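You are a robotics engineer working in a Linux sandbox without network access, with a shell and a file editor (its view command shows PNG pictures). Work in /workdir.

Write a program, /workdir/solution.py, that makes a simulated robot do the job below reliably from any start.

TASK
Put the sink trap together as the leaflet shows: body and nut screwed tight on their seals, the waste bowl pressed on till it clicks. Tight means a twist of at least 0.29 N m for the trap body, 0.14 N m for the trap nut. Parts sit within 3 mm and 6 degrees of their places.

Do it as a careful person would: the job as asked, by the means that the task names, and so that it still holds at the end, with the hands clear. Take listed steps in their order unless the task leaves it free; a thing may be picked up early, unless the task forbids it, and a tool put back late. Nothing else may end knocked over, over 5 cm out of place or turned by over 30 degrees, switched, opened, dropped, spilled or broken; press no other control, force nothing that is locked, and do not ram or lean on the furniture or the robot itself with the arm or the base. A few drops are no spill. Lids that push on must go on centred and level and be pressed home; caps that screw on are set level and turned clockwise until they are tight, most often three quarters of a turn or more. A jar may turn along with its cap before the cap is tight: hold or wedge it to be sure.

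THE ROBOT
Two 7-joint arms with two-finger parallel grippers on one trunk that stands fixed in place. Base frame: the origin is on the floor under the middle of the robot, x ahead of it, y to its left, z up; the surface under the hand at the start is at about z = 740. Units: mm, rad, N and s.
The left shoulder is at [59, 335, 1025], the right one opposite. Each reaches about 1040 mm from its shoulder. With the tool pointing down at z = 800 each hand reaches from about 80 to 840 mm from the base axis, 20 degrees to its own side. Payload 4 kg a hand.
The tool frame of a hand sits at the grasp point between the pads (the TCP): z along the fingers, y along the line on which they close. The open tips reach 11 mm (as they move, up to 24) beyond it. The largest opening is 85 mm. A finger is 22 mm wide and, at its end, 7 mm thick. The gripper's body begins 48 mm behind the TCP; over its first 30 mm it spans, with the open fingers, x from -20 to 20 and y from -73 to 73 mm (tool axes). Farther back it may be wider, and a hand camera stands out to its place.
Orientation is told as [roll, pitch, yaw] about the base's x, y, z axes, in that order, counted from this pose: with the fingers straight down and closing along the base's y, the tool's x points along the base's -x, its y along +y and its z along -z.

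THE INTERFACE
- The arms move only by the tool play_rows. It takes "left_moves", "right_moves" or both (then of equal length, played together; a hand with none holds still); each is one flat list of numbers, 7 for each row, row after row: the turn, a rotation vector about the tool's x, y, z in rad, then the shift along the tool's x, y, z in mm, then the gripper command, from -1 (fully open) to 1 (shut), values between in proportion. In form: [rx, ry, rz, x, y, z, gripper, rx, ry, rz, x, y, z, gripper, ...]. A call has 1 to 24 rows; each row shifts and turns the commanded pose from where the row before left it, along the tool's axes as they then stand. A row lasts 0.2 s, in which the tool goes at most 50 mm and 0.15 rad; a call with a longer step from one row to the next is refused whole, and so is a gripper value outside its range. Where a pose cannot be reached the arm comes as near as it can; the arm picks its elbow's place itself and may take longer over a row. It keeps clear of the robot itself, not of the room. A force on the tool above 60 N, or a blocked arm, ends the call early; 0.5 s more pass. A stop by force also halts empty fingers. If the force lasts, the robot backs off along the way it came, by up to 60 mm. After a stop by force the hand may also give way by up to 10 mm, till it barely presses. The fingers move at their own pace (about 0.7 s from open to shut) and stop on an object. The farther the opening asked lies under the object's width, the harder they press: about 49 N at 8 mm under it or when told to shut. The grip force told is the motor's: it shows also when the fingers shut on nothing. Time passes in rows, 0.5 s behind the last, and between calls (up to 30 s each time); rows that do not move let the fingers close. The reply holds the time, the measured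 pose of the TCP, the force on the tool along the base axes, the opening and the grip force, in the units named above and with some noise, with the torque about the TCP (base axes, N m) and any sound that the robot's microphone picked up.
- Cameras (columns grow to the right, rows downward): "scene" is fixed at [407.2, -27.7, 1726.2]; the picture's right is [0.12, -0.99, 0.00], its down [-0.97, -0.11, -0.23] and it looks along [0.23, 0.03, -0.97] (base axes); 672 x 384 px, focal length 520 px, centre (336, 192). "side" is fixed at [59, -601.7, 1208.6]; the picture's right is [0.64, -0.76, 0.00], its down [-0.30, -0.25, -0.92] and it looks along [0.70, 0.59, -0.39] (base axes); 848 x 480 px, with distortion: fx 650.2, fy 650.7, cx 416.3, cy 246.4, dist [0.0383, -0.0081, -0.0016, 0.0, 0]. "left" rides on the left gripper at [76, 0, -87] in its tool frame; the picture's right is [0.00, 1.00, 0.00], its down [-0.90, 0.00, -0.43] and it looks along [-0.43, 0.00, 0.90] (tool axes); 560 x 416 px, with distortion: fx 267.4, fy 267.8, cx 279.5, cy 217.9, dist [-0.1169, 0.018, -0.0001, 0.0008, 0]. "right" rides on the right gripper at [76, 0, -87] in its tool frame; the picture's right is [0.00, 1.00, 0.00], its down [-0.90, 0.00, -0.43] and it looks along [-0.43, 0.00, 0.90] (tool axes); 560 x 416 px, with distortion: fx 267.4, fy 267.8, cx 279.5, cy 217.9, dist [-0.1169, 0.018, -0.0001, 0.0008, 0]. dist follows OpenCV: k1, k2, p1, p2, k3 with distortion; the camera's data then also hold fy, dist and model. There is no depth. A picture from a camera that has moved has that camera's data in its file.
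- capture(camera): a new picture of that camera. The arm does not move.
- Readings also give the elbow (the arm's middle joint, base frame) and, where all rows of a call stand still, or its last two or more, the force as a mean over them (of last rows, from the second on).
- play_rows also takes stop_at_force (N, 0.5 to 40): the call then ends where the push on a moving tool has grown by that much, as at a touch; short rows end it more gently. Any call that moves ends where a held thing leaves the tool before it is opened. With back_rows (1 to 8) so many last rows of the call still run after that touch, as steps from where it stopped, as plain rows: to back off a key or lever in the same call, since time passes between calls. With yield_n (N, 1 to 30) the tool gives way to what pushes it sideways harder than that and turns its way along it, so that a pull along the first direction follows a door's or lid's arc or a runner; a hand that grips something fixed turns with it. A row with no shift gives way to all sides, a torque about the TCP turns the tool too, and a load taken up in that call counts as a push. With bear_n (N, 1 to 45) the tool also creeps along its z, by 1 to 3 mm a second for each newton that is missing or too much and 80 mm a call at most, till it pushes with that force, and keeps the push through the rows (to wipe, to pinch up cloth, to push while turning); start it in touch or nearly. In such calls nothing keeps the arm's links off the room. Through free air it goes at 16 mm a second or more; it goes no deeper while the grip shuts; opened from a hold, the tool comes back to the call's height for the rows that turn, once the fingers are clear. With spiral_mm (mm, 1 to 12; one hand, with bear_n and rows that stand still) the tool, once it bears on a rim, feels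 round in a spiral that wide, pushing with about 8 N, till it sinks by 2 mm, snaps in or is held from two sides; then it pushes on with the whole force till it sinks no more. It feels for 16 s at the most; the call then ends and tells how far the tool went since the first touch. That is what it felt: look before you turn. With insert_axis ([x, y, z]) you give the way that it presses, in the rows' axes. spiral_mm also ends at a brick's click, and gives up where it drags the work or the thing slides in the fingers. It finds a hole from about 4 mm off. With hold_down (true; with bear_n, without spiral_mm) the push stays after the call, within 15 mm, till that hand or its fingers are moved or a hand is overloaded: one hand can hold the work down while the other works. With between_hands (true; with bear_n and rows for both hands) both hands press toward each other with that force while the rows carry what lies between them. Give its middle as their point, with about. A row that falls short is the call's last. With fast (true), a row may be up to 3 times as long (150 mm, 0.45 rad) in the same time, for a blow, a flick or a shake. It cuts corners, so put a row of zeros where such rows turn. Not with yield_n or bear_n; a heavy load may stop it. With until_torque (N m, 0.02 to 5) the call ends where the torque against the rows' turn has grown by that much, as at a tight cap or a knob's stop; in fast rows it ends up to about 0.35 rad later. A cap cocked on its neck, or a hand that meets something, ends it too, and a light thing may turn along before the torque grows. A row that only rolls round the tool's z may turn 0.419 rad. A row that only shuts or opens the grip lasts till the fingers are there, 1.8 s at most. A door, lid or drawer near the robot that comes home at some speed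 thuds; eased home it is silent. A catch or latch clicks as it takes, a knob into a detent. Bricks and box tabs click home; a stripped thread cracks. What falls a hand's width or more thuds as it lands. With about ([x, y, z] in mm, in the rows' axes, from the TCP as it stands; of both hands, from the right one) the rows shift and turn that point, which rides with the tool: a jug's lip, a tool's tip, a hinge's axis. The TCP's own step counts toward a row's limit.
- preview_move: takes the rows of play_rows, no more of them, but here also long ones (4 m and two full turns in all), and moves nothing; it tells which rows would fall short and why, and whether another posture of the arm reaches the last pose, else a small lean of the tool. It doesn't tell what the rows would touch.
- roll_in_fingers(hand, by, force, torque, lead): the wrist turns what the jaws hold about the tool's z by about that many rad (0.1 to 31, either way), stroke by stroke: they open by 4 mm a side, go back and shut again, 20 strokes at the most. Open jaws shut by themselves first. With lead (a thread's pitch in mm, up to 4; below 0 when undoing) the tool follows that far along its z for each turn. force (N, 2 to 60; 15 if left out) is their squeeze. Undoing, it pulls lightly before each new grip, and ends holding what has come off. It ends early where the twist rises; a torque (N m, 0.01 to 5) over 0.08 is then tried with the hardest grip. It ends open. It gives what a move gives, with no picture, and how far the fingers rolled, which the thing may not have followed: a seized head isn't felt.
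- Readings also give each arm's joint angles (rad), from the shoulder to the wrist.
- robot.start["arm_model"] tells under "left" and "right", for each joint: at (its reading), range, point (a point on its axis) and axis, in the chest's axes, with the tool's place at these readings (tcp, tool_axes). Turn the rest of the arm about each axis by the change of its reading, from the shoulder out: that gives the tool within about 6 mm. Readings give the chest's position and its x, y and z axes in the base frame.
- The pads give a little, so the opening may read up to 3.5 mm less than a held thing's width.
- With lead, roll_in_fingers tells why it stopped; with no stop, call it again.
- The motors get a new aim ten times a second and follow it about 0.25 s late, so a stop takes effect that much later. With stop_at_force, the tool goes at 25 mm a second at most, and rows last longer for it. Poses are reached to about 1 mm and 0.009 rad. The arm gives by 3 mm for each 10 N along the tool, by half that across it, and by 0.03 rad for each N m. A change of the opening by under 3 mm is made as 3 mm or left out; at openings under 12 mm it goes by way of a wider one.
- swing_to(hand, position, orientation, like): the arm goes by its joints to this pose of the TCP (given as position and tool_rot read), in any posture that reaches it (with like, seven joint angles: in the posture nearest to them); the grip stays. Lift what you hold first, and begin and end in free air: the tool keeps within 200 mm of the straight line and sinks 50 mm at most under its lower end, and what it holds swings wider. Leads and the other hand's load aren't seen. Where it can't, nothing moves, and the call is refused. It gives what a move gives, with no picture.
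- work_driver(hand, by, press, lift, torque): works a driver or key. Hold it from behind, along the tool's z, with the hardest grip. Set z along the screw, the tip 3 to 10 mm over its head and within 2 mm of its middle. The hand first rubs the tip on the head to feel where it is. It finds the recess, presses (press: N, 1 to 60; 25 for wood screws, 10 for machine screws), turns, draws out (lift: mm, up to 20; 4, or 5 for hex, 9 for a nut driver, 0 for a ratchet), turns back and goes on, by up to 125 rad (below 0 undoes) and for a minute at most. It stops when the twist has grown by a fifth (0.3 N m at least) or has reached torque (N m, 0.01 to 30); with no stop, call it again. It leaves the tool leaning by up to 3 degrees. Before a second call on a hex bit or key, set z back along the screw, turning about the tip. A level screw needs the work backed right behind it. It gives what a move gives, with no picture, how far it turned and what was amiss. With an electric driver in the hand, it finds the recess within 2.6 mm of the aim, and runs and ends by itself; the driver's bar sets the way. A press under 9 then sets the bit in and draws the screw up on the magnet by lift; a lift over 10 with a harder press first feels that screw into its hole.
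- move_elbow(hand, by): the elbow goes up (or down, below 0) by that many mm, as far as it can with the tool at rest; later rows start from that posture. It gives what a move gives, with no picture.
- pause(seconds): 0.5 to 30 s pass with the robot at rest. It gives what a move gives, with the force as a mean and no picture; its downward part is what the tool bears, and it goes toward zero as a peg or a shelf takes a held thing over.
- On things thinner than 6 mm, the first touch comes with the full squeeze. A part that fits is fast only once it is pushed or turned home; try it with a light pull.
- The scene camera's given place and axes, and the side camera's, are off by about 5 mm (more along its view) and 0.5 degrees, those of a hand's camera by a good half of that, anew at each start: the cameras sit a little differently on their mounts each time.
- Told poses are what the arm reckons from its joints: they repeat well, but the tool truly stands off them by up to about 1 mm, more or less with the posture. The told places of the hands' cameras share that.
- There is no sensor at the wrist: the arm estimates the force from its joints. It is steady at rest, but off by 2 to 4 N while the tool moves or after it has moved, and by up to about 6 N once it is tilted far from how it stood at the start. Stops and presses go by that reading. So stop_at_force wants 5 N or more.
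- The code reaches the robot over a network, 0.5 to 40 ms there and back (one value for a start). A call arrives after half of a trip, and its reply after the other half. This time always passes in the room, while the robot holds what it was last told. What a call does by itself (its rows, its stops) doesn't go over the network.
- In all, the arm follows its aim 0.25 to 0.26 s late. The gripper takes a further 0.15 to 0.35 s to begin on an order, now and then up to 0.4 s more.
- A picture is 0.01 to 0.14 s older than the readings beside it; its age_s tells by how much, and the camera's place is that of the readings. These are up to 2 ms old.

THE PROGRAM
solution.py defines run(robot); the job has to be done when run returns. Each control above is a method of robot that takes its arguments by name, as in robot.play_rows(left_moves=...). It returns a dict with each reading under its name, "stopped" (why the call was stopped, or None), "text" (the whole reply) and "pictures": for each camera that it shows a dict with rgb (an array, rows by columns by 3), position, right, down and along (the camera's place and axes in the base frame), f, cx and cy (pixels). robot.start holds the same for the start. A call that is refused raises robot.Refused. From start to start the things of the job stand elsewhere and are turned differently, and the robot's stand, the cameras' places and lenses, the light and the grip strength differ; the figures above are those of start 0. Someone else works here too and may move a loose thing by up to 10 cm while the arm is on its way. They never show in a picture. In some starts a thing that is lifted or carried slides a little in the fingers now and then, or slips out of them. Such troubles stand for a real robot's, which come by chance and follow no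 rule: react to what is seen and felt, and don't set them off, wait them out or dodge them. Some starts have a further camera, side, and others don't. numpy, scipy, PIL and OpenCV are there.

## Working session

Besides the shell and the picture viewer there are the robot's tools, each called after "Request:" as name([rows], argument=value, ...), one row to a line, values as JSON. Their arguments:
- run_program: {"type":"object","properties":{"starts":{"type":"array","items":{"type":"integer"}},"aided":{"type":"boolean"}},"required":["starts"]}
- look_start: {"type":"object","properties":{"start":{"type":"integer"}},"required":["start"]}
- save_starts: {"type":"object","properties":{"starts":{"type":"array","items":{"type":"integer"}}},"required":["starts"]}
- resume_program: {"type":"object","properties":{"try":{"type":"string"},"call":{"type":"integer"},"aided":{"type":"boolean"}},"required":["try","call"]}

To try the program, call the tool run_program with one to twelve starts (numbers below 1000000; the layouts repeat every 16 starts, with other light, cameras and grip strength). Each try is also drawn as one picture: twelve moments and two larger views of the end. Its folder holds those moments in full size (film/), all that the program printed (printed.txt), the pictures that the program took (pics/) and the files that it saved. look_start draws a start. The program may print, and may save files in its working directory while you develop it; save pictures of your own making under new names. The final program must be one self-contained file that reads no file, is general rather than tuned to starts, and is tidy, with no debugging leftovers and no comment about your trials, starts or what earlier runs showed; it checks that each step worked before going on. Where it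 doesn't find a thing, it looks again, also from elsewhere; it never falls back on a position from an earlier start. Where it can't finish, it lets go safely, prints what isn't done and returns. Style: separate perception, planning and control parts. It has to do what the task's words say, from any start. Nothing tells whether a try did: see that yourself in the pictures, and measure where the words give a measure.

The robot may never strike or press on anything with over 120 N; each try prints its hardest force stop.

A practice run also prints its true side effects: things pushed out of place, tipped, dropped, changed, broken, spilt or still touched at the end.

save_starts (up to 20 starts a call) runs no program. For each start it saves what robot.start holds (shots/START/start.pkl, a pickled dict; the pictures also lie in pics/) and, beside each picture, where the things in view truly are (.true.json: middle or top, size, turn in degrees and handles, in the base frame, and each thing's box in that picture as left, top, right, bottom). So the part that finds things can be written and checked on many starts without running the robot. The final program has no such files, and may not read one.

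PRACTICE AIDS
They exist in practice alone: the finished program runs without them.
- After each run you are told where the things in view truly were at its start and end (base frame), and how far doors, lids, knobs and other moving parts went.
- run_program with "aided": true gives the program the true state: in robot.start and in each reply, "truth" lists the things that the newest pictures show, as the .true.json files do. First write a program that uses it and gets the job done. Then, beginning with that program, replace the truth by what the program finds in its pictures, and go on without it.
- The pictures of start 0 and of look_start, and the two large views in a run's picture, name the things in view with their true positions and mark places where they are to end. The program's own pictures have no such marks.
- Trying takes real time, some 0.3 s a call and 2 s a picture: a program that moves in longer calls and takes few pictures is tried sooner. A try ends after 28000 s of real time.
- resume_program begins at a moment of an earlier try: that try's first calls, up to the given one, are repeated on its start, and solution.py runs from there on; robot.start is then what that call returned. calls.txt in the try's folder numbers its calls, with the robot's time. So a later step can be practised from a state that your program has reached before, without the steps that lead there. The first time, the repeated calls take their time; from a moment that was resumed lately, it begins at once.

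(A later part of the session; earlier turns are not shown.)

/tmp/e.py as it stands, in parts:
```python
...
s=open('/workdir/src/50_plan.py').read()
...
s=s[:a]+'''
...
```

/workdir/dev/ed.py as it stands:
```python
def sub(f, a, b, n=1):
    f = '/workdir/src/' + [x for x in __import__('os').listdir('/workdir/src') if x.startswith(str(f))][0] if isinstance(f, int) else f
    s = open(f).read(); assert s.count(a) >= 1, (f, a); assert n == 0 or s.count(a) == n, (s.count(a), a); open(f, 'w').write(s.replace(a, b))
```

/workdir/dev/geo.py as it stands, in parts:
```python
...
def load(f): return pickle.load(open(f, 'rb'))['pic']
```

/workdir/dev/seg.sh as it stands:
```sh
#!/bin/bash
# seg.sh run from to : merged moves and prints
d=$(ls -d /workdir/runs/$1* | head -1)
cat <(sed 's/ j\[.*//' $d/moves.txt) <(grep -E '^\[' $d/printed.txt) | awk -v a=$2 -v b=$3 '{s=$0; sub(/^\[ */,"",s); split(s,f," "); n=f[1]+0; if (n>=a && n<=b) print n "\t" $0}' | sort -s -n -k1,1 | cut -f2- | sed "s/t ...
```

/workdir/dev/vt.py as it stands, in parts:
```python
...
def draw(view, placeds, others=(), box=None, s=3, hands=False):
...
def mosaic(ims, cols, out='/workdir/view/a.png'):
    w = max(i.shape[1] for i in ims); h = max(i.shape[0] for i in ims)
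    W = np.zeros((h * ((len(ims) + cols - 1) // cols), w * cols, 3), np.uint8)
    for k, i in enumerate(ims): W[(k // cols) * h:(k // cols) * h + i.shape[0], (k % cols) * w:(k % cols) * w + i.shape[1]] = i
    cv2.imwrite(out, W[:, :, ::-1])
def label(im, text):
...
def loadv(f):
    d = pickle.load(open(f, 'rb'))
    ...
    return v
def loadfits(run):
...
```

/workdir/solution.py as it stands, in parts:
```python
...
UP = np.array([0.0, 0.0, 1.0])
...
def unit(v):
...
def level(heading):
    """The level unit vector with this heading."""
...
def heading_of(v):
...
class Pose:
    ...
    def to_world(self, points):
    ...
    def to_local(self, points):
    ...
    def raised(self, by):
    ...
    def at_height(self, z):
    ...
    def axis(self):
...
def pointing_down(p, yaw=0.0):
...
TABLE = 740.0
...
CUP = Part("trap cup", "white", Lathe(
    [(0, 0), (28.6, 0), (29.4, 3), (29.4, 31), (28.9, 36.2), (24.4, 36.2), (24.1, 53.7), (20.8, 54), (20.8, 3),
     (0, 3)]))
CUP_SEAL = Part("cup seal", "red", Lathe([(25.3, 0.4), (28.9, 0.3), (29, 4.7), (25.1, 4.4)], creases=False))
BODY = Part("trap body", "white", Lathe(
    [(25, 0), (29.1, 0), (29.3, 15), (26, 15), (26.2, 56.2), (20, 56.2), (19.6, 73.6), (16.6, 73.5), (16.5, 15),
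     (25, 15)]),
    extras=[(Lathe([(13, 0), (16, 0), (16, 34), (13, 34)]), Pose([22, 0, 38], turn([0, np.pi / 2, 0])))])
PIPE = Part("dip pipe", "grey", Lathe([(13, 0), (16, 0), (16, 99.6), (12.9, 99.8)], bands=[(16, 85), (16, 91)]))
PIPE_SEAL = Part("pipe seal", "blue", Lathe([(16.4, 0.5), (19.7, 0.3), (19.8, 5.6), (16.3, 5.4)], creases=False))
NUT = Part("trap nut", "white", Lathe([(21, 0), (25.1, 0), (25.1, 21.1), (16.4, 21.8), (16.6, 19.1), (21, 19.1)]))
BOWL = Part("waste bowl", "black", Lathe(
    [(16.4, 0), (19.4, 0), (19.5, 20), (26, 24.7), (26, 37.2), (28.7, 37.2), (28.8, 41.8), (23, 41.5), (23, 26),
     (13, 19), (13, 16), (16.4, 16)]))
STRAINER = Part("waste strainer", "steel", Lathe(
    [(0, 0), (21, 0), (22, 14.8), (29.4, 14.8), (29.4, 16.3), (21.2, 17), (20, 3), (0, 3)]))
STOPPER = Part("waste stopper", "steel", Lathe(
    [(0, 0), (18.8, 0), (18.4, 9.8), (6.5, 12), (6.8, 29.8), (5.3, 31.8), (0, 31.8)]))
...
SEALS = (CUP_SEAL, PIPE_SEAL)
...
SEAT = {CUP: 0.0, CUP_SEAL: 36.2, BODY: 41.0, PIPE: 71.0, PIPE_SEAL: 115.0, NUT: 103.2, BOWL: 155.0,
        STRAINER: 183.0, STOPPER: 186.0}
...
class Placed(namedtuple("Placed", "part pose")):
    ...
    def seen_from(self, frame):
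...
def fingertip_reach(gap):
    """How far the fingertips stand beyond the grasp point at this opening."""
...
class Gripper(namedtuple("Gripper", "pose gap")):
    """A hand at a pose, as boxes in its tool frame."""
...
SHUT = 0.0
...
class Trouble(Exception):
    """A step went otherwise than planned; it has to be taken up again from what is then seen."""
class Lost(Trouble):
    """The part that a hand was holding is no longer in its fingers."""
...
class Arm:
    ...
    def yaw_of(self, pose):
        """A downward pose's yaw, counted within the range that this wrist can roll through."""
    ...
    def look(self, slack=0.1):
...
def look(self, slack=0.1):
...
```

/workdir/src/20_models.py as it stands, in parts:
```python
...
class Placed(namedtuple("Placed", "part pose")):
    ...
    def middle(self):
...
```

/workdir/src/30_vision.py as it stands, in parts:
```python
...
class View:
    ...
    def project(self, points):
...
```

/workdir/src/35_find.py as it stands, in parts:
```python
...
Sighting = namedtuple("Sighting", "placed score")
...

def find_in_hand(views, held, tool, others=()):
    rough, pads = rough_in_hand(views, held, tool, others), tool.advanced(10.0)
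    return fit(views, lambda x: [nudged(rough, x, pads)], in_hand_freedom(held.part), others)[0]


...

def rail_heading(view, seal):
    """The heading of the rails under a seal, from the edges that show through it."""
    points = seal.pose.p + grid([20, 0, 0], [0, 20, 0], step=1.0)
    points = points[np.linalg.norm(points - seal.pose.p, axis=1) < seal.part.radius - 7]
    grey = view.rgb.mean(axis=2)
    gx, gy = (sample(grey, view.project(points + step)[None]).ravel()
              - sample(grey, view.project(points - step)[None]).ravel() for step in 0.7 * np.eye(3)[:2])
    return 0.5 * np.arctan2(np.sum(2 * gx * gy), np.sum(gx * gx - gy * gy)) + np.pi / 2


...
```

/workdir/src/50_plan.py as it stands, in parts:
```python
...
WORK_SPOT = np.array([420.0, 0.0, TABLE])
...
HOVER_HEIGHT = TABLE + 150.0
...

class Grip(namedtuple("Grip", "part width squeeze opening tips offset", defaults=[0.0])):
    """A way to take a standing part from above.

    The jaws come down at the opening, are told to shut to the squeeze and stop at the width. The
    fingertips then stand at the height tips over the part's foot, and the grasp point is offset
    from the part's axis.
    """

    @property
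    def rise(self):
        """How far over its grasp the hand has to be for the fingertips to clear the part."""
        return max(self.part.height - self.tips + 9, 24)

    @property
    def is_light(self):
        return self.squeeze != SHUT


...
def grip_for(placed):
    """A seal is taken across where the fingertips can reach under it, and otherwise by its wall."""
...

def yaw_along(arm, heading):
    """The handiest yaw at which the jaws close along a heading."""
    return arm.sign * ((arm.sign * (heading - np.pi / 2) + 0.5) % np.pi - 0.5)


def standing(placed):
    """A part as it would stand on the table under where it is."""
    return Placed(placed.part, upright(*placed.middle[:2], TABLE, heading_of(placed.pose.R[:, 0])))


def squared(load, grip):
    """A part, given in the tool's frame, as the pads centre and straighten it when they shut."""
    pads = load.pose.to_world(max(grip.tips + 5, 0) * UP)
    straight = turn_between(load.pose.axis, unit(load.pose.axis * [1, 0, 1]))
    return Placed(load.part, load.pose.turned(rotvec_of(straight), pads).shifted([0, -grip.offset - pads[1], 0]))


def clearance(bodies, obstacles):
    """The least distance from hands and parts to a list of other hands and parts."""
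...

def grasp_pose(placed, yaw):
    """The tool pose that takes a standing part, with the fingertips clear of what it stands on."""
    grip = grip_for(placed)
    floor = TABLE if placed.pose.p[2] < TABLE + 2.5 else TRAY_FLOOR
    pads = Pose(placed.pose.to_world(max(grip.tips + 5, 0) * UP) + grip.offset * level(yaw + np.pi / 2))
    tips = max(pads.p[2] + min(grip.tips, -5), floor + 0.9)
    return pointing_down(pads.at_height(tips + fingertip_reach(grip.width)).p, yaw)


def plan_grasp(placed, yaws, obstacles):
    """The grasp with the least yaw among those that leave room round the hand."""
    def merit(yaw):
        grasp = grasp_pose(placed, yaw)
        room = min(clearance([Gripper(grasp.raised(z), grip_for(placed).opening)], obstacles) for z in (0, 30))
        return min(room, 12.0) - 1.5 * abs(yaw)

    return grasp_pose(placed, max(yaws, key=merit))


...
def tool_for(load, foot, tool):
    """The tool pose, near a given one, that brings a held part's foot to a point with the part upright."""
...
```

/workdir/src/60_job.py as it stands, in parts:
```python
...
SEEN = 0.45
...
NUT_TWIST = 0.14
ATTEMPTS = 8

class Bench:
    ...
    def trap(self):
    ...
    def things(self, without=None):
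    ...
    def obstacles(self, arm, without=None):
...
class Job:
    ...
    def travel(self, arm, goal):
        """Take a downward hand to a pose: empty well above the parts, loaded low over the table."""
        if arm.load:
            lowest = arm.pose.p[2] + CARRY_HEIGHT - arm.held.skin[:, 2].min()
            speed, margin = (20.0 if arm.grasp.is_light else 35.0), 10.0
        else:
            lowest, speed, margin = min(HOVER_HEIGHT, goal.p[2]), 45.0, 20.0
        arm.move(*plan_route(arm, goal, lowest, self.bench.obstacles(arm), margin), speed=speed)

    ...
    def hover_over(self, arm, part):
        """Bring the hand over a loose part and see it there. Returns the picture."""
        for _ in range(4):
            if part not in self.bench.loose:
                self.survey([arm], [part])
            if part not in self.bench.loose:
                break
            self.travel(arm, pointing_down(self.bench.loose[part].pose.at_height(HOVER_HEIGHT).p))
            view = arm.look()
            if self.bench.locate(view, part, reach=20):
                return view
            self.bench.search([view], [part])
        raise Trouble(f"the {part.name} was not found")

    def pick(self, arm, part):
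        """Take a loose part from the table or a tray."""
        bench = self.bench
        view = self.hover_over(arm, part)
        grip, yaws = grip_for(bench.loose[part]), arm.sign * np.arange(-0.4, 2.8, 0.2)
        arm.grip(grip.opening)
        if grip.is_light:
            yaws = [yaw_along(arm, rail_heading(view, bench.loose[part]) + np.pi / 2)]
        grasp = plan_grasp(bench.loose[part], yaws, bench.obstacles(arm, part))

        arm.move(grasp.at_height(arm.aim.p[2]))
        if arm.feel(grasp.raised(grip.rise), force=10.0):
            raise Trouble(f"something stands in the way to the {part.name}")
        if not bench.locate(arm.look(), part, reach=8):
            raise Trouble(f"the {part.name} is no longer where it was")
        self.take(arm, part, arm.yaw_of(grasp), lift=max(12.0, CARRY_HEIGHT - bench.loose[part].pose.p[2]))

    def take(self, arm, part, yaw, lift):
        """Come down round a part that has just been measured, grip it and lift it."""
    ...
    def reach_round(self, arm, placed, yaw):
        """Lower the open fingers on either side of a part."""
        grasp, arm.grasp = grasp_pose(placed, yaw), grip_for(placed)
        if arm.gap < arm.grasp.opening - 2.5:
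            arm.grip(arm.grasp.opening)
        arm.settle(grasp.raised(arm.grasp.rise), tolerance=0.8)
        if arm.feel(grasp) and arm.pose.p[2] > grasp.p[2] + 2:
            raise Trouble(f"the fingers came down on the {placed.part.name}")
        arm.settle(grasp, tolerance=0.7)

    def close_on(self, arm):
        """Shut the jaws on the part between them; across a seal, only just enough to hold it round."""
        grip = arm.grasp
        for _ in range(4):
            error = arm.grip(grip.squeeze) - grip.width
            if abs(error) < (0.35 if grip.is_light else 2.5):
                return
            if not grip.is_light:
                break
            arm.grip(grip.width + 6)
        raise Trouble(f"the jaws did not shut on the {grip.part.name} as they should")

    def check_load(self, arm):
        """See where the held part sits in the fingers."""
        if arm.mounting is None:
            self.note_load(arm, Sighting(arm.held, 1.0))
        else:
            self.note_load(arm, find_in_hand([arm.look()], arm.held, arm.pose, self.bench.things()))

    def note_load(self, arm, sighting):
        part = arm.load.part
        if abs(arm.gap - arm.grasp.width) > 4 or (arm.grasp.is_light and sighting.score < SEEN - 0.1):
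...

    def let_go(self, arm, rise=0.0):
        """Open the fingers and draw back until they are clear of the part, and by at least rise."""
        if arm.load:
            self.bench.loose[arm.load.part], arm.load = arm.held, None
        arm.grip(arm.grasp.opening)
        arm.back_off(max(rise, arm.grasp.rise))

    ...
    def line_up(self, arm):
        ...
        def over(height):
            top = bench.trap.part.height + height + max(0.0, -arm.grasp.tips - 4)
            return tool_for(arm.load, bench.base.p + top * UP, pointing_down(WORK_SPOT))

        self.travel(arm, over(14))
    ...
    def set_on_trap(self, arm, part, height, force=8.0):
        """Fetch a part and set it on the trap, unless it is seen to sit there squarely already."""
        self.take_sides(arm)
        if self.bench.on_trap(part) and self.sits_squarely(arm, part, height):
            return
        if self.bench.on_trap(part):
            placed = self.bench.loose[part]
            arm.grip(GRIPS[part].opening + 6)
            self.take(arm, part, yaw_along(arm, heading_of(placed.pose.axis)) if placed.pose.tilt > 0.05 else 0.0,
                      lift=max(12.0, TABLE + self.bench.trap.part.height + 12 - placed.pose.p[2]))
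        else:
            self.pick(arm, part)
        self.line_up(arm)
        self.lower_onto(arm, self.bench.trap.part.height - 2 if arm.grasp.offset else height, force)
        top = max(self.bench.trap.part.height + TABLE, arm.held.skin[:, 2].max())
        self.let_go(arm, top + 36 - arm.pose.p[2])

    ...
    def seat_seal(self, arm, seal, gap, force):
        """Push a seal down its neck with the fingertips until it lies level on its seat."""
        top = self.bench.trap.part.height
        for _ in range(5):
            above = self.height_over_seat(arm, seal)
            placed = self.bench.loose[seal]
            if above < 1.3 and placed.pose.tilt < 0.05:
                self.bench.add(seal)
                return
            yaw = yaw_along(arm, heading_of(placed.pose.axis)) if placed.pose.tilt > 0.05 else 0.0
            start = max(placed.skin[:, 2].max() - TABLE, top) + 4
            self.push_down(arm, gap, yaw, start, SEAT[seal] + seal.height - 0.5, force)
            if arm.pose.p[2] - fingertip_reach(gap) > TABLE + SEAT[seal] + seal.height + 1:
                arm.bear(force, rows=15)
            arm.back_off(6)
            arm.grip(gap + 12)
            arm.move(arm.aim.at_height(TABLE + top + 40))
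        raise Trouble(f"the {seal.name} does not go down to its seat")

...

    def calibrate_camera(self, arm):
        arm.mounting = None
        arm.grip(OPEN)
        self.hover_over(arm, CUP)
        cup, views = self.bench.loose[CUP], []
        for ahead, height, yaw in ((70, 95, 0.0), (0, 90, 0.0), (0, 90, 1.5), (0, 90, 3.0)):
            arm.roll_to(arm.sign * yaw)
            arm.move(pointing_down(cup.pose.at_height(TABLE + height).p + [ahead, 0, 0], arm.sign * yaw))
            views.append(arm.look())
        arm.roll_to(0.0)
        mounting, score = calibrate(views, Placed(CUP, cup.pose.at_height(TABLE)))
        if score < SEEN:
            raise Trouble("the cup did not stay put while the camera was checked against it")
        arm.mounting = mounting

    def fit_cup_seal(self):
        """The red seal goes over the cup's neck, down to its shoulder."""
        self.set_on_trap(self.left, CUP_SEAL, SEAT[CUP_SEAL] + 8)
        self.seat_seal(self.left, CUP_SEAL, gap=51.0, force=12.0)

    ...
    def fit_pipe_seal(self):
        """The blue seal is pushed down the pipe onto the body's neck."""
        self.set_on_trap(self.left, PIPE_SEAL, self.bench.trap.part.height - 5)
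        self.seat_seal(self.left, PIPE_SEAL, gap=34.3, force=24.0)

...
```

```bash
cd /workdir; dev/seg.sh 037_start0 284 372 200
```

```text
[284  426.3] play l n13  [600.3, 200.2, 999.7] [0.002, 0.0, 0.002] F[-0.2, 1.6, -1.0] T-0.06 g49.7  
[285  426.3]   search 285l 0.4s: seal 0.87 [601.  235.9 753. ] tilt0.0 err[-1.  -1.1  0.8] tt0
[286  429.0] play l n8  [600.2, 236.1, 889.7] [0.002, 0.0, 0.002] F[-1.2, -0.4, -0.3] T-0.09 g49.7  
[287  429.0]   find_near 287l 0.0s: seal 0.86 [601.3 236.2 752.2] tilt0.0 err[-0.7 -0.8  0. ] tt0
[288  429.8] play l n1  [600.2, 236.1, 889.8] [0.002, 0.0, 0.002] F[-0.9, -0.3, -0.2] T-0.09 g49.7  
[289  430.6] play l n1  [601.7, 236.4, 889.7] [0.002, 0.0, -0.042] F[-0.6, -1.9, -0.1] T-0.04 g49.7  
[290  435.1] play l n20 {saf: 10.0} [600.8, 235.7, 791.2] [0.002, 0.0, -0.042] F[-0.8, -1.2, 1.9] T-0.17 g49.7  
[291  435.1]   find_near 291l 0.0s: seal 0.75 [601.3 236.7 752.5] tilt0.0 err[-0.7 -0.3  0.3] tt0
[292  435.9] play l n1  [601.7, 236.7, 792.7] [0.002, 0.0, -0.042] F[-0.4, -1.4, 0.1] T-0.16 g49.7  
[293  437.5] play l n5 {saf: 7.0} [601.7, 236.5, 768.0] [0.002, 0.0, -0.042] F[-1.2, -1.0, 1.7] T-0.06 g49.7  
[294  438.2] play l n1  [601.8, 236.7, 768.3] [0.002, 0.0, -0.042] F[-1.1, -1.2, 2.0] T-0.05 g49.7  
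[295  439.3] play l n1  [601.8, 236.8, 768.4] [-0.007, -0.002, -0.042] F[-0.5, -0.4, 0.3] T-0.14 g38.9  
[296  440.7] play l n4  [601.8, 237.2, 781.2] [-0.007, -0.002, -0.042] F[-0.5, 0.4, -0.5] T-0.24 g38.9  
[297  440.7]   d_in_hand 297l 0.0s: seal 0.81 [602.7 237.  762.4] tilt3.7 err[ 1.5 -0.  -2.8] tt0
[298  445.1] play l n19  [474.3, 71.4, 791.3] [-0.002, 0.044, -0.014] F[-1.6, 0.8, -1.0] T-0.19 g38.9  
[299  449.5] play l n19  [420.4, 0.0, 945.7] [-0.003, 0.063, -0.004] F[0.0, 0.2, -0.3] T-0.15 g38.5  heard: thud
[301  449.5]   _and_load 300l,301r 0.5s: trap 0.69 [419.8  -0.2 739.9] tilt0.0 sp-88 err[-0.2 -0.2 -0.1] tt0 || seal 0.00 [418.9  -0.1 914.7] tilt0.2 err[-103.1  -89.1  174.5] tt0
[301  449.5] TROUBLE the pipe seal is not in the fingers
[302  451.2] play l n1  [420.5, 0.2, 945.8] [-0.003, 0.063, -0.004] F[0.0, 0.2, -0.5] T-0.16 g49.7  
[303  452.6] play l n4  [420.4, 0.8, 977.8] [-0.003, 0.063, -0.004] F[-1.4, -0.8, -2.0] T-0.16 g49.7  
[304  453.6] paus r n0 {'seconds': 0.5} [419.7, -115.5, 860.6] [0.014, 1.422, -1.552] F[3.1, 0.5, -0.7] T0.27 g85.3  
[304  453.6] ===== fit_pipe_seal
[305  455.1] play l n5  [419.3, -0.0, 890.2] [0.0, 0.003, 0.004] F[-0.3, -0.8, 0.8] T-0.17 g49.7  
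[306  455.1]   find_near 306l 0.0s: seal 0.00 [403.3  -3.5 926.8] tilt0.1 err[-118.7  -92.5  186.6] tt0
[306  455.1]   search 306l 0.2s: 
[307  459.8] play l n19  [599.9, 199.8, 999.6] [-0.002, 0.003, 0.004] F[0.1, 0.0, 0.4] T-0.06 g49.7  
[308  459.8]   search 308l 0.3s: seal 0.78 [521.8  90.4 748.7] tilt0.0 err[-0.2  1.4  8.5] tt0
[309  463.7] play l n11  [521.7, 91.0, 890.5] [-0.002, 0.003, 0.004] F[-0.2, -1.0, 0.5] T-0.05 g49.7  
[310  463.7]   find_near 310l 0.0s: seal 0.78 [520.4  88.7 744.6] tilt0.0 err[-1.6 -0.3  4.4] tt0
[311  465.8] play l n1  [521.7, 90.8, 889.3] [-0.002, 0.003, 0.004] F[-0.5, -0.7, 0.7] T0.0 g17.6  
[312  466.8] play l n2  [521.0, 104.9, 889.3] [-0.002, -0.003, -0.002] F[0.0, -0.1, -0.2] T-0.12 g17.6  
[313  471.3] play l n20 {saf: 10.0} [520.4, 105.0, 793.2] [0.0, -0.002, -0.002] F[0.0, -0.2, 0.5] T-0.02 g17.6  
[314  471.3]   find_near 314l 0.0s: seal 0.70 [521.9  88.9 740.1] tilt0.0 err[-0.1 -0.1 -0.1] tt0
[315  472.4] play l n2  [522.2, 105.0, 789.5] [0.0, -0.002, -0.002] F[-0.7, 0.1, 0.7] T-0.02 g17.6  
[316  473.9] play l n5 {saf: 7.0} [521.9, 104.6, 765.3] [0.0, -0.002, -0.002] F[0.1, 0.2, 0.6] T-0.03 g17.6  
[317  474.6] play l n1  [522.0, 105.6, 765.4] [0.0, -0.002, -0.002] F[0.0, -1.0, 0.0] T-0.03 g17.6  
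[318  475.8] play l n1  [522.0, 105.6, 765.4] [0.0, -0.002, -0.002] F[0.3, -0.8, 0.0] T-0.03 g7.2  
[319  477.3] play l n5  [522.2, 105.2, 788.0] [0.0, -0.003, -0.002] F[-0.2, -0.5, -2.2] T-0.2 g7.2  
[320  477.3]   d_in_hand 320l 0.0s: seal 0.67 [522.5  89.1 763.1] tilt5.2 err[-0.7  0.1 -0.1] tt0
[321  479.7] play l n9  [387.2, 176.2, 794.4] [-0.004, 0.091, -0.001] F[-0.7, -1.7, -1.2] T-0.17 g7.2  
[322  482.7] play l n12 {saf: 7.0} [387.3, 176.0, 772.2] [-0.004, 0.091, -0.001] F[0.3, -1.0, 1.4] T-0.07 g7.2  
[323  483.6] play l n1  [387.2, 176.0, 772.2] [-0.004, 0.091, -0.001] F[0.4, -0.9, 1.4] T-0.06 g18.0  
[324  484.9] play l n4  [390.2, 176.2, 802.3] [-0.004, 0.091, -0.001] F[-0.8, -1.9, -1.3] T-0.23 g18.0  
[325  486.9] play l n7  [384.9, 159.7, 890.6] [-0.002, 0.0, -0.002] F[0.3, -1.3, -0.3] T-0.13 g18.0  
[326  486.9]   find_near 326l 0.0s: seal 0.85 [383.9 160.5 739.3] tilt0.0 err[-0.1 -0.5 -0.9] tt0
[327  487.7] play l n1  [385.0, 159.8, 890.3] [-0.003, 0.0, -0.002] F[0.6, -0.2, 0.3] T-0.14 g18.0  
[328  488.7] play l n2  [382.8, 175.8, 890.3] [0.005, 0.002, 0.005] F[-0.6, -2.3, -0.4] T-0.25 g18.0  
[329  493.4] play l n21 {saf: 10.0} [383.4, 176.2, 788.9] [0.002, -0.002, -0.001] F[0.6, 0.4, 1.6] T-0.03 g18.0  
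[330  493.4]   find_near 330l 0.0s: seal 0.69 [384.1 160.9 739.4] tilt0.0 err[ 0.1 -0.1 -0.8] tt0
[331  494.2] play l n1  [383.7, 176.3, 789.3] [0.002, -0.003, -0.001] F[0.4, 0.2, 1.5] T-0.03 g18.0  
[332  495.8] play l n5 {saf: 7.0} [383.9, 176.9, 764.9] [0.002, -0.002, -0.001] F[-0.7, -0.4, 0.6] T-0.14 g18.0  
[333  496.5] play l n1  [384.1, 177.1, 765.2] [0.002, -0.003, -0.001] F[-1.0, -0.5, 0.6] T-0.13 g18.0  
[334  497.6] play l n1  [384.1, 177.3, 765.2] [0.002, -0.003, -0.001] F[-0.2, -0.3, 0.5] T-0.11 g7.2  
[335  499.2] play l n5  [384.0, 177.4, 787.6] [0.0, -0.003, 0.0] F[0.0, -0.6, -2.1] T-0.1 g7.2  
[336  499.2]   d_in_hand 336l 0.1s: seal 0.64 [384.2 161.3 763.2] tilt5.0 err[-0.   0.3 -0. ] tt1
[337  503.4] play l n18  [421.7, 15.9, 949.4] [-0.002, 0.084, 0.002] F[-0.4, 0.0, -1.3] T-0.2 g7.2  
[339  503.4]   _and_load 338l,339r 0.6s: trap 0.69 [419.7  -0.3 739.9] tilt0.0 sp-88 err[-0.3 -0.3 -0.1] tt0 || seal 0.67 [419.5  -0.4 924.1] tilt5.0 err[-0.2 -0.4 -0.1] tt5
[340  505.2] play l n3  [419.6, 16.3, 941.8] [0.009, -0.003, 0.002] F[0.1, -0.7, -0.5] T-0.05 g7.2  
[341  505.9] play l n1  [419.8, 16.2, 941.6] [0.009, -0.002, 0.003] F[0.1, -0.7, -0.5] T-0.05 g7.2  
[342  506.7] play l n1  [419.9, 14.9, 940.1] [0.017, 0.0, -0.005] F[-1.1, 0.6, -0.1] T-0.09 g7.2  
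[343  507.4] play l n1  [420.0, 16.1, 942.0] [0.011, -0.001, 0.004] F[-1.2, -0.2, 0.3] T-0.04 g7.2  
[344  508.1] play l n1  [419.7, 16.1, 940.1] [0.012, -0.002, 0.0] F[-0.5, 0.3, 0.0] T-0.02 g7.2  
[345  508.9] play l n1  [420.1, 16.0, 941.1] [0.012, -0.002, 0.0] F[-0.8, 0.0, -0.5] T-0.02 g7.2  
[346  509.6] play l n1  [420.0, 16.0, 941.0] [0.012, -0.002, 0.0] F[-0.6, 0.3, -0.3] T-0.01 g7.2  
[348  509.6]   _and_load 347l,348r 0.5s: trap 0.67 [419.7  -0.3 740. ] tilt0.0 sp-89 err[-0.3 -0.3 -0. ] tt0 || seal 0.71 [419.8  -0.1 914.9] tilt0.6 err[-0.2 -0.1 -1.3] tt0
[349  511.8] play l n5 {saf: 5.0} [419.6, 15.6, 935.1] [0.012, -0.002, 0.0] F[0.6, -0.2, 1.3] T-0.02 g7.2  
[350  512.9] play l n1  [419.5, 15.6, 935.1] [0.012, -0.002, 0.0] F[0.7, -0.3, 0.8] T-0.02 g18.0  
[351  514.2] play l n4  [420.2, 15.5, 958.3] [0.012, -0.002, 0.0] F[-0.6, -0.6, -1.0] T-0.28 g18.0  
[353  514.2]   and_rider 352l,353r 0.9s: trap 0.70 [419.5  -0.3 740. ] tilt0.0 sp-88 err[-0.5 -0.3 -0. ] tt0 || seal 0.77 [419.3  -0.5 909.2] tilt0.5 err[-0.7 -0.5 -1. ] tt0
[354  516.5] play l n1  [420.0, 15.2, 958.1] [0.012, -0.002, 0.0] F[-0.5, -0.6, -1.1] T-0.27 g54.7  
[355  517.7] play l n3  [418.9, -0.9, 949.7] [0.003, 0.007, 0.0] F[0.3, -0.7, 0.3] T0.04 g54.7  
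[356  519.2] play l n5 {saf: 7.0} [419.1, -0.5, 925.8] [0.003, 0.007, 0.0] F[0.5, -1.1, 0.3] T0.01 g54.7  
[357  519.9] play l n1  [418.9, -0.5, 925.8] [0.003, -0.002, -0.002] F[-0.7, -0.2, 0.7] T-0.05 g54.7  
[358  521.1] play l n1  [418.9, -0.5, 925.9] [0.003, -0.002, -0.002] F[-0.7, -0.3, 0.6] T-0.05 g39.2  
[359  522.8] play l n6  [419.0, -1.1, 955.8] [0.003, -0.002, -0.002] F[-0.8, -0.2, -2.1] T-0.13 g39.2  
[360  522.8]   d_in_hand 360l 0.1s: seal 0.65 [419.8  -1.1 939.1] tilt0.5 err[-0.3 -0.2 -1.1] tt0
[361  526.3] play l n14  [384.0, 160.4, 953.2] [0.002, 0.003, 0.0] F[-0.4, -0.5, 0.4] T-0.25 g38.9  heard: thud
[362  529.4] play l n13  [383.9, 160.1, 786.6] [0.002, 0.003, -0.002] F[0.3, -0.3, 1.3] T-0.09 g38.9  
[363  532.3] play l n12 {saf: 7.0} [384.4, 159.6, 763.3] [-0.003, 0.009, -0.002] F[0.5, 0.0, -0.5] T-0.08 g38.9  
[364  533.5] play l n1  [384.5, 159.6, 763.3] [-0.003, 0.009, -0.002] F[0.4, 0.1, -0.5] T-0.07 g49.0  
[365  534.8] play l n4  [384.8, 159.7, 793.8] [-0.005, 0.007, 0.0] F[0.1, -0.9, -0.5] T-0.02 g49.0  
[366  536.3] play l n5  [384.3, 160.5, 889.4] [-0.005, 0.009, -0.002] F[0.9, -0.6, -1.0] T-0.17 g49.0  
[367  536.3]   find_near 367l 0.0s: seal 0.00 [365.  139.5 740. ] tilt0.0 err[ -55.   140.5 -200.2] tt0
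[367  536.3]   search 367l 0.2s: 
[368  539.9] play l n13  [599.2, 200.0, 999.7] [0.002, 0.0, 0.0] F[-0.7, -1.3, -0.3] T-0.01 g49.0  
[369  539.9]   search 369l 0.3s: 
[370  542.0] play l n6  [480.1, 129.2, 999.8] [0.004, -0.001, 0.0] F[0.2, 0.5, -0.1] T-0.07 g49.0  
[371  542.0]   search 369l,371l 0.7s: 
[372  545.2] play l n10  [559.7, 330.4, 979.6] [0.0, 0.002, -0.002] F[0.5, 0.0, -0.1] T-0.1 g49.0  
```

```bash
cd /workdir; cat > /tmp/a.py <<'E'
exec(open('/workdir/dev/vt.py').read())
ims=[]
F=loadfits('runs/037_start0')
for n in ('297l','336l','338l','339r','348r','353r'):
    v=loadv(f'runs/037_start0/v{n}.pkl'); S=[S for _,t,S in F if n in t][-1]
    p=S[-1].placed
    uv=v.project(p.middle[None])[0]; r=65 if n[-1]=='l' else 40
    box=(uv[0]-r,uv[1]-r,2*r,2*r)
    ims.append(label(draw(v,[p],[s.placed for s in S[:-1]],box=box,s=400/(2*r)),n))
for n in ('159l','161l'):
    g=glob.glob(f'runs/036_start0/v1[56]?l.pkl')
g=sorted(g); print(g)
for f in g[-3:-1]:
    v=loadv(f); ims.append(label(draw(v,[],box=(180,150,200,200),s=2),v.tag))
mosaic(ims,4)
E
python3 /tmp/a.py
```

```text
['runs/036_start0/v150l.pkl', 'runs/036_start0/v152l.pkl', 'runs/036_start0/v159l.pkl', 'runs/036_start0/v161l.pkl', 'runs/036_start0/v164l.pkl', 'runs/036_start0/v169l.pkl']
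```

View /workdir/view/a.png

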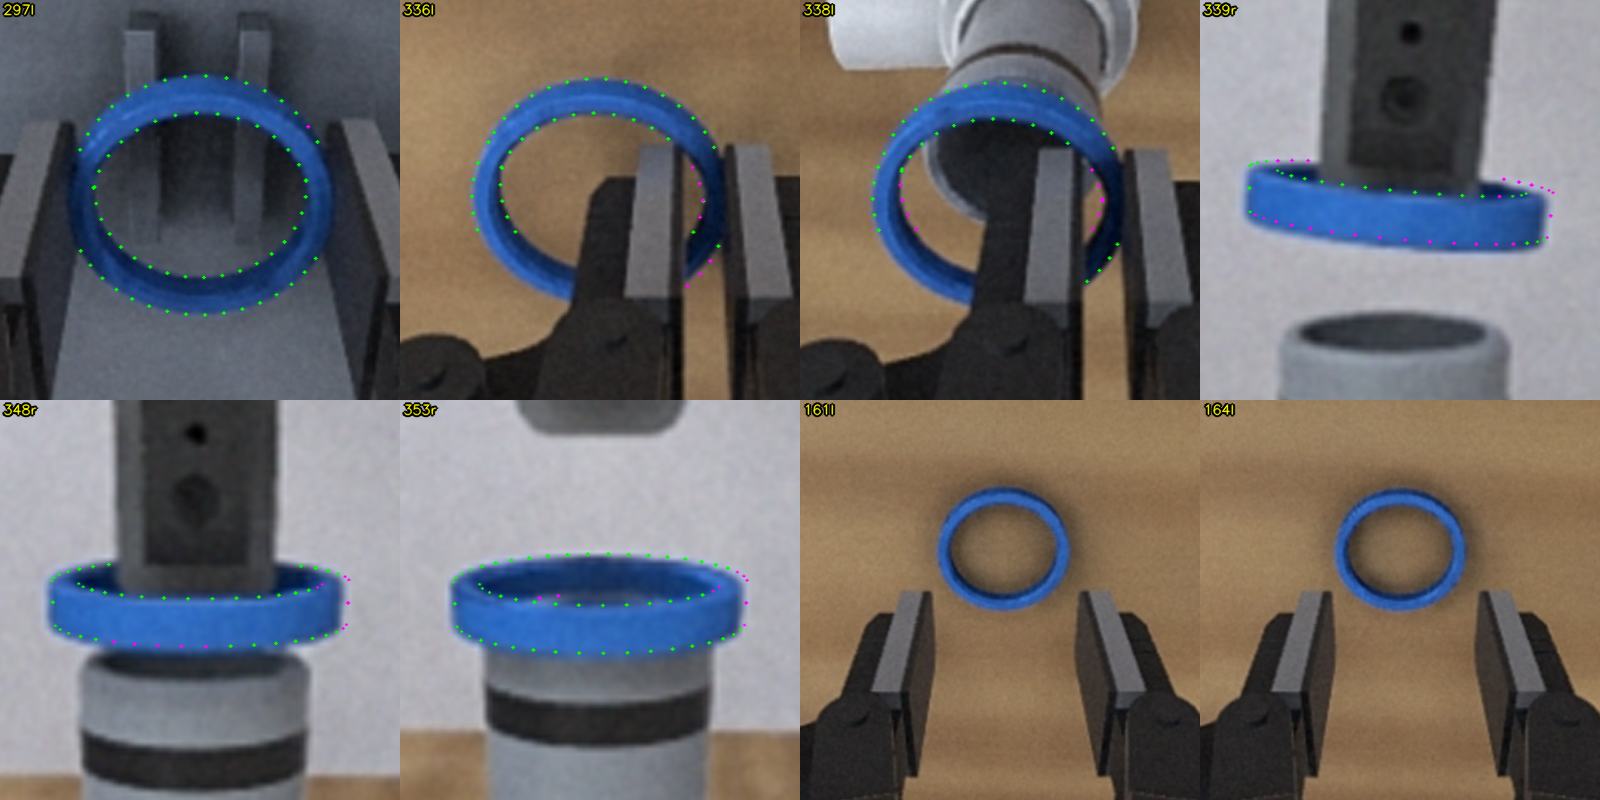

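```bash
cd /workdir; cat > /tmp/e.py <<'E'
exec(open('/workdir/dev/ed.py').read())
s=open('/workdir/src/50_plan.py').read()
a=s.index('class Grip('); b=s.index('def yaw_along')
s=s[:a]+'''class Grip(namedtuple("Grip", "part width opening tips offset", defaults=[0.0])):
    """A way to take a standing part from above.

    The jaws come down at the opening and shut to the width. The fingertips then stand at the height
    tips over the part's foot. A seal is taken by its wall, at an offset from its axis.
    """

    @property
    def rise(self):
        """How far over its grasp the hand has to be for the fingertips to clear the part."""
        return max(self.part.height - self.tips + 9, 24)


GRIPS = {grip.part: grip for grip in (
    Grip(CUP, 58.3, 84, 20.0), Grip(CUP_SEAL, 5.8, 18, 1.0, offset=26.0), Grip(BODY, 40.0, 58, 58.5),
    Grip(PIPE, 32.0, 50, 68.0), Grip(PIPE_SEAL, 7.2, 18, 1.2, offset=16.1), Grip(NUT, 50.0, 68, 6.0),
    Grip(BOWL, 57.6, 76, 25.0), Grip(STRAINER, 58.9, 77, 9.0), Grip(STOPPER, 14.0, 32, 16.0))}


'''+s[b:]
a=s.index('def grasp_pose'); b=s.index('def plan_grasp')
s=s[:a]+'''def grasp_pose(placed, yaw):
    """The tool pose that takes a standing part."""
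    grip = GRIPS[placed.part]
    side = placed.pose.to_local(placed.pose.p + level(yaw + np.pi / 2))
    pads = placed.pose.to_world((grip.tips + 5) * UP + grip.offset * unit(side * [1, 1, 0]))
    return pointing_down(pads + (fingertip_reach(grip.width) - 5) * UP, yaw)


def lifted_clear(pose, gap, obstacles, margin):
    """A hand's pose, raised as far as it takes to keep a margin from the obstacles."""
    while clearance([Gripper(pose, gap)], obstacles) < margin and pose.p[2] < TABLE + 300:
        pose = pose.raised(10.0)
    return pose


'''+s[b:]
s=s.replace("grip_for(placed).opening","GRIPS[placed.part].opening").replace("max(grip.tips + 5, 0) * UP","(grip.tips + 5) * UP")
open('/workdir/src/50_plan.py','w').write(s)
s=open('/workdir/src/35_find.py').read()
a=s.index('def rail_heading'); b=s.index('def calibrate')
open('/workdir/src/35_find.py','w').write(s[:a]+s[b:])
sub(35,'''def find_in_hand(views, held, tool, others=()):
    rough, pads''','''def find_in_hand(views, held, tool, others=()):
    """A sighting of a held part."""
    rough, pads''')
sub(60,"20.0 if arm.grasp.is_light else 35.0","35.0")
sub(60,'''        view = self.hover_over(arm, part)
        grip, yaws = grip_for(bench.loose[part]), arm.sign * np.arange(-0.4, 2.8, 0.2)
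        arm.grip(grip.opening)
        if grip.is_light:
            yaws = [yaw_along(arm, rail_heading(view, bench.loose[part]) + np.pi / 2)]
''','''        self.hover_over(arm, part)
        grip, yaws = GRIPS[part], arm.sign * np.arange(-0.4, 2.8, 0.2)
        arm.grip(grip.opening)
''')
sub(60,'''see it there. Returns the picture."""''','''see it there."""''')
sub(60,'''            self.travel(arm, pointing_down(self.bench.loose[part].pose.at_height(HOVER_HEIGHT).p))
''','''            goal = pointing_down(self.bench.loose[part].pose.at_height(HOVER_HEIGHT).p)
            self.travel(arm, lifted_clear(goal, arm.gap, self.bench.obstacles(arm), 15.0))
''')
sub(60,"                return view\n","                return\n")
sub(60,"grasp_pose(placed, yaw), grip_for(placed)","grasp_pose(placed, yaw), GRIPS[placed.part]")
s=open('/workdir/src/60_job.py').read()
a=s.index('    def close_on'); b=s.index('    def let_go')
s=s[:a]+'''    def close_on(self, arm):
        """Shut the jaws on the part between them."""
        if abs(arm.grip(SHUT) - arm.grasp.width) > 2.5:
            raise Trouble(f"the jaws did not shut on the {arm.grasp.part.name} as they should")

    def check_load(self, arm):
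        """Make sure that the part has come along."""
        if arm.mounting is None or arm.load.part in SEALS:
            self.note_load(arm, Sighting(arm.held, 1.0))
        else:
            self.note_load(arm, find_in_hand([arm.look()], arm.held, arm.pose, self.bench.things()))

    def note_load(self, arm, sighting):
        part = arm.load.part
        if abs(arm.gap - arm.grasp.width) > 3:
            raise Lost(f"the {part.name} is not in the fingers")
        if sighting.score < SEEN - 0.1:
            raise Trouble(f"the {part.name} does not sit in the fingers as it should")
        arm.load = sighting.placed.seen_from(arm.pose)

'''+s[b:]
open('/workdir/src/60_job.py','w').write(s)
sub(60,"height + max(0.0, -arm.grasp.tips - 4)","height")
sub(60,'''            top = bench.trap.part.height + height
            return tool_for(arm.load, bench.base.p + top * UP, pointing_down(WORK_SPOT))
''','''            foot = bench.base.p + (bench.trap.part.height + height) * UP
            return tool_for(arm.load, foot, pointing_down(foot))
''')
sub(60,"self.bench.trap.part.height - 2 if arm.grasp.offset else height","height")
sub(60,"CUP_SEAL, SEAT[CUP_SEAL] + 8)","CUP_SEAL, CUP.height - 2)")
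sub(60,"self.bench.trap.part.height - 5)","self.bench.trap.part.height - 2)")
sub(60,'''            arm.grip(GRIPS[part].opening + 6)
            self.take(arm, part, yaw_along(arm, heading_of(placed.pose.axis)) if placed.pose.tilt > 0.05 else 0.0,
                      lift=max(12.0, TABLE + self.bench.trap.part.height + 12 - placed.pose.p[2]))
''','''            arm.grip(GRIPS[part].opening)
            self.take(arm, part, yaw_for_tilt(arm, placed),
                      lift=max(12.0, TABLE + self.bench.trap.part.height + 12 - placed.pose.p[2]))
''')
sub(60,'''            yaw = yaw_along(arm, heading_of(placed.pose.axis)) if placed.pose.tilt > 0.05 else 0.0
''','''            yaw = yaw_along(arm, heading_of(placed.pose.axis)) if placed.pose.tilt > 0.05 else 0.0
''')
sub(50,'''def standing(placed):''','''def yaw_for_tilt(arm, placed):
    """The yaw at which a leaning part is taken: a seal by its high side, others across their lean."""
    if placed.pose.tilt < 0.05:
        return 0.0
    lean = heading_of(placed.pose.axis)
    if placed.part in SEALS:
        return float(np.clip(arm.yaw_of(pointing_down(UP, lean + np.pi / 2)), *sorted(arm.sign * np.array([-0.6, 5.3]))))
    return yaw_along(arm, lean + np.pi / 2)


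def standing(placed):''')
sub(60,"ATTEMPTS = 8","ATTEMPTS = 4")
E
python3 /tmp/e.py; grep -n "is_light\|grip_for\|rail_h" src/*; python3 dev/build.py dev; python3 -m pyflakes solution.py 2>/dev/null | head
```

```text
src/40_control.py:49:        self.opening = min(self.gap, OPEN) if self.reading("grip_force") < 5 else SHUT
src/60_job.py:598:            elif arm.reading("grip_force") > 5:
```

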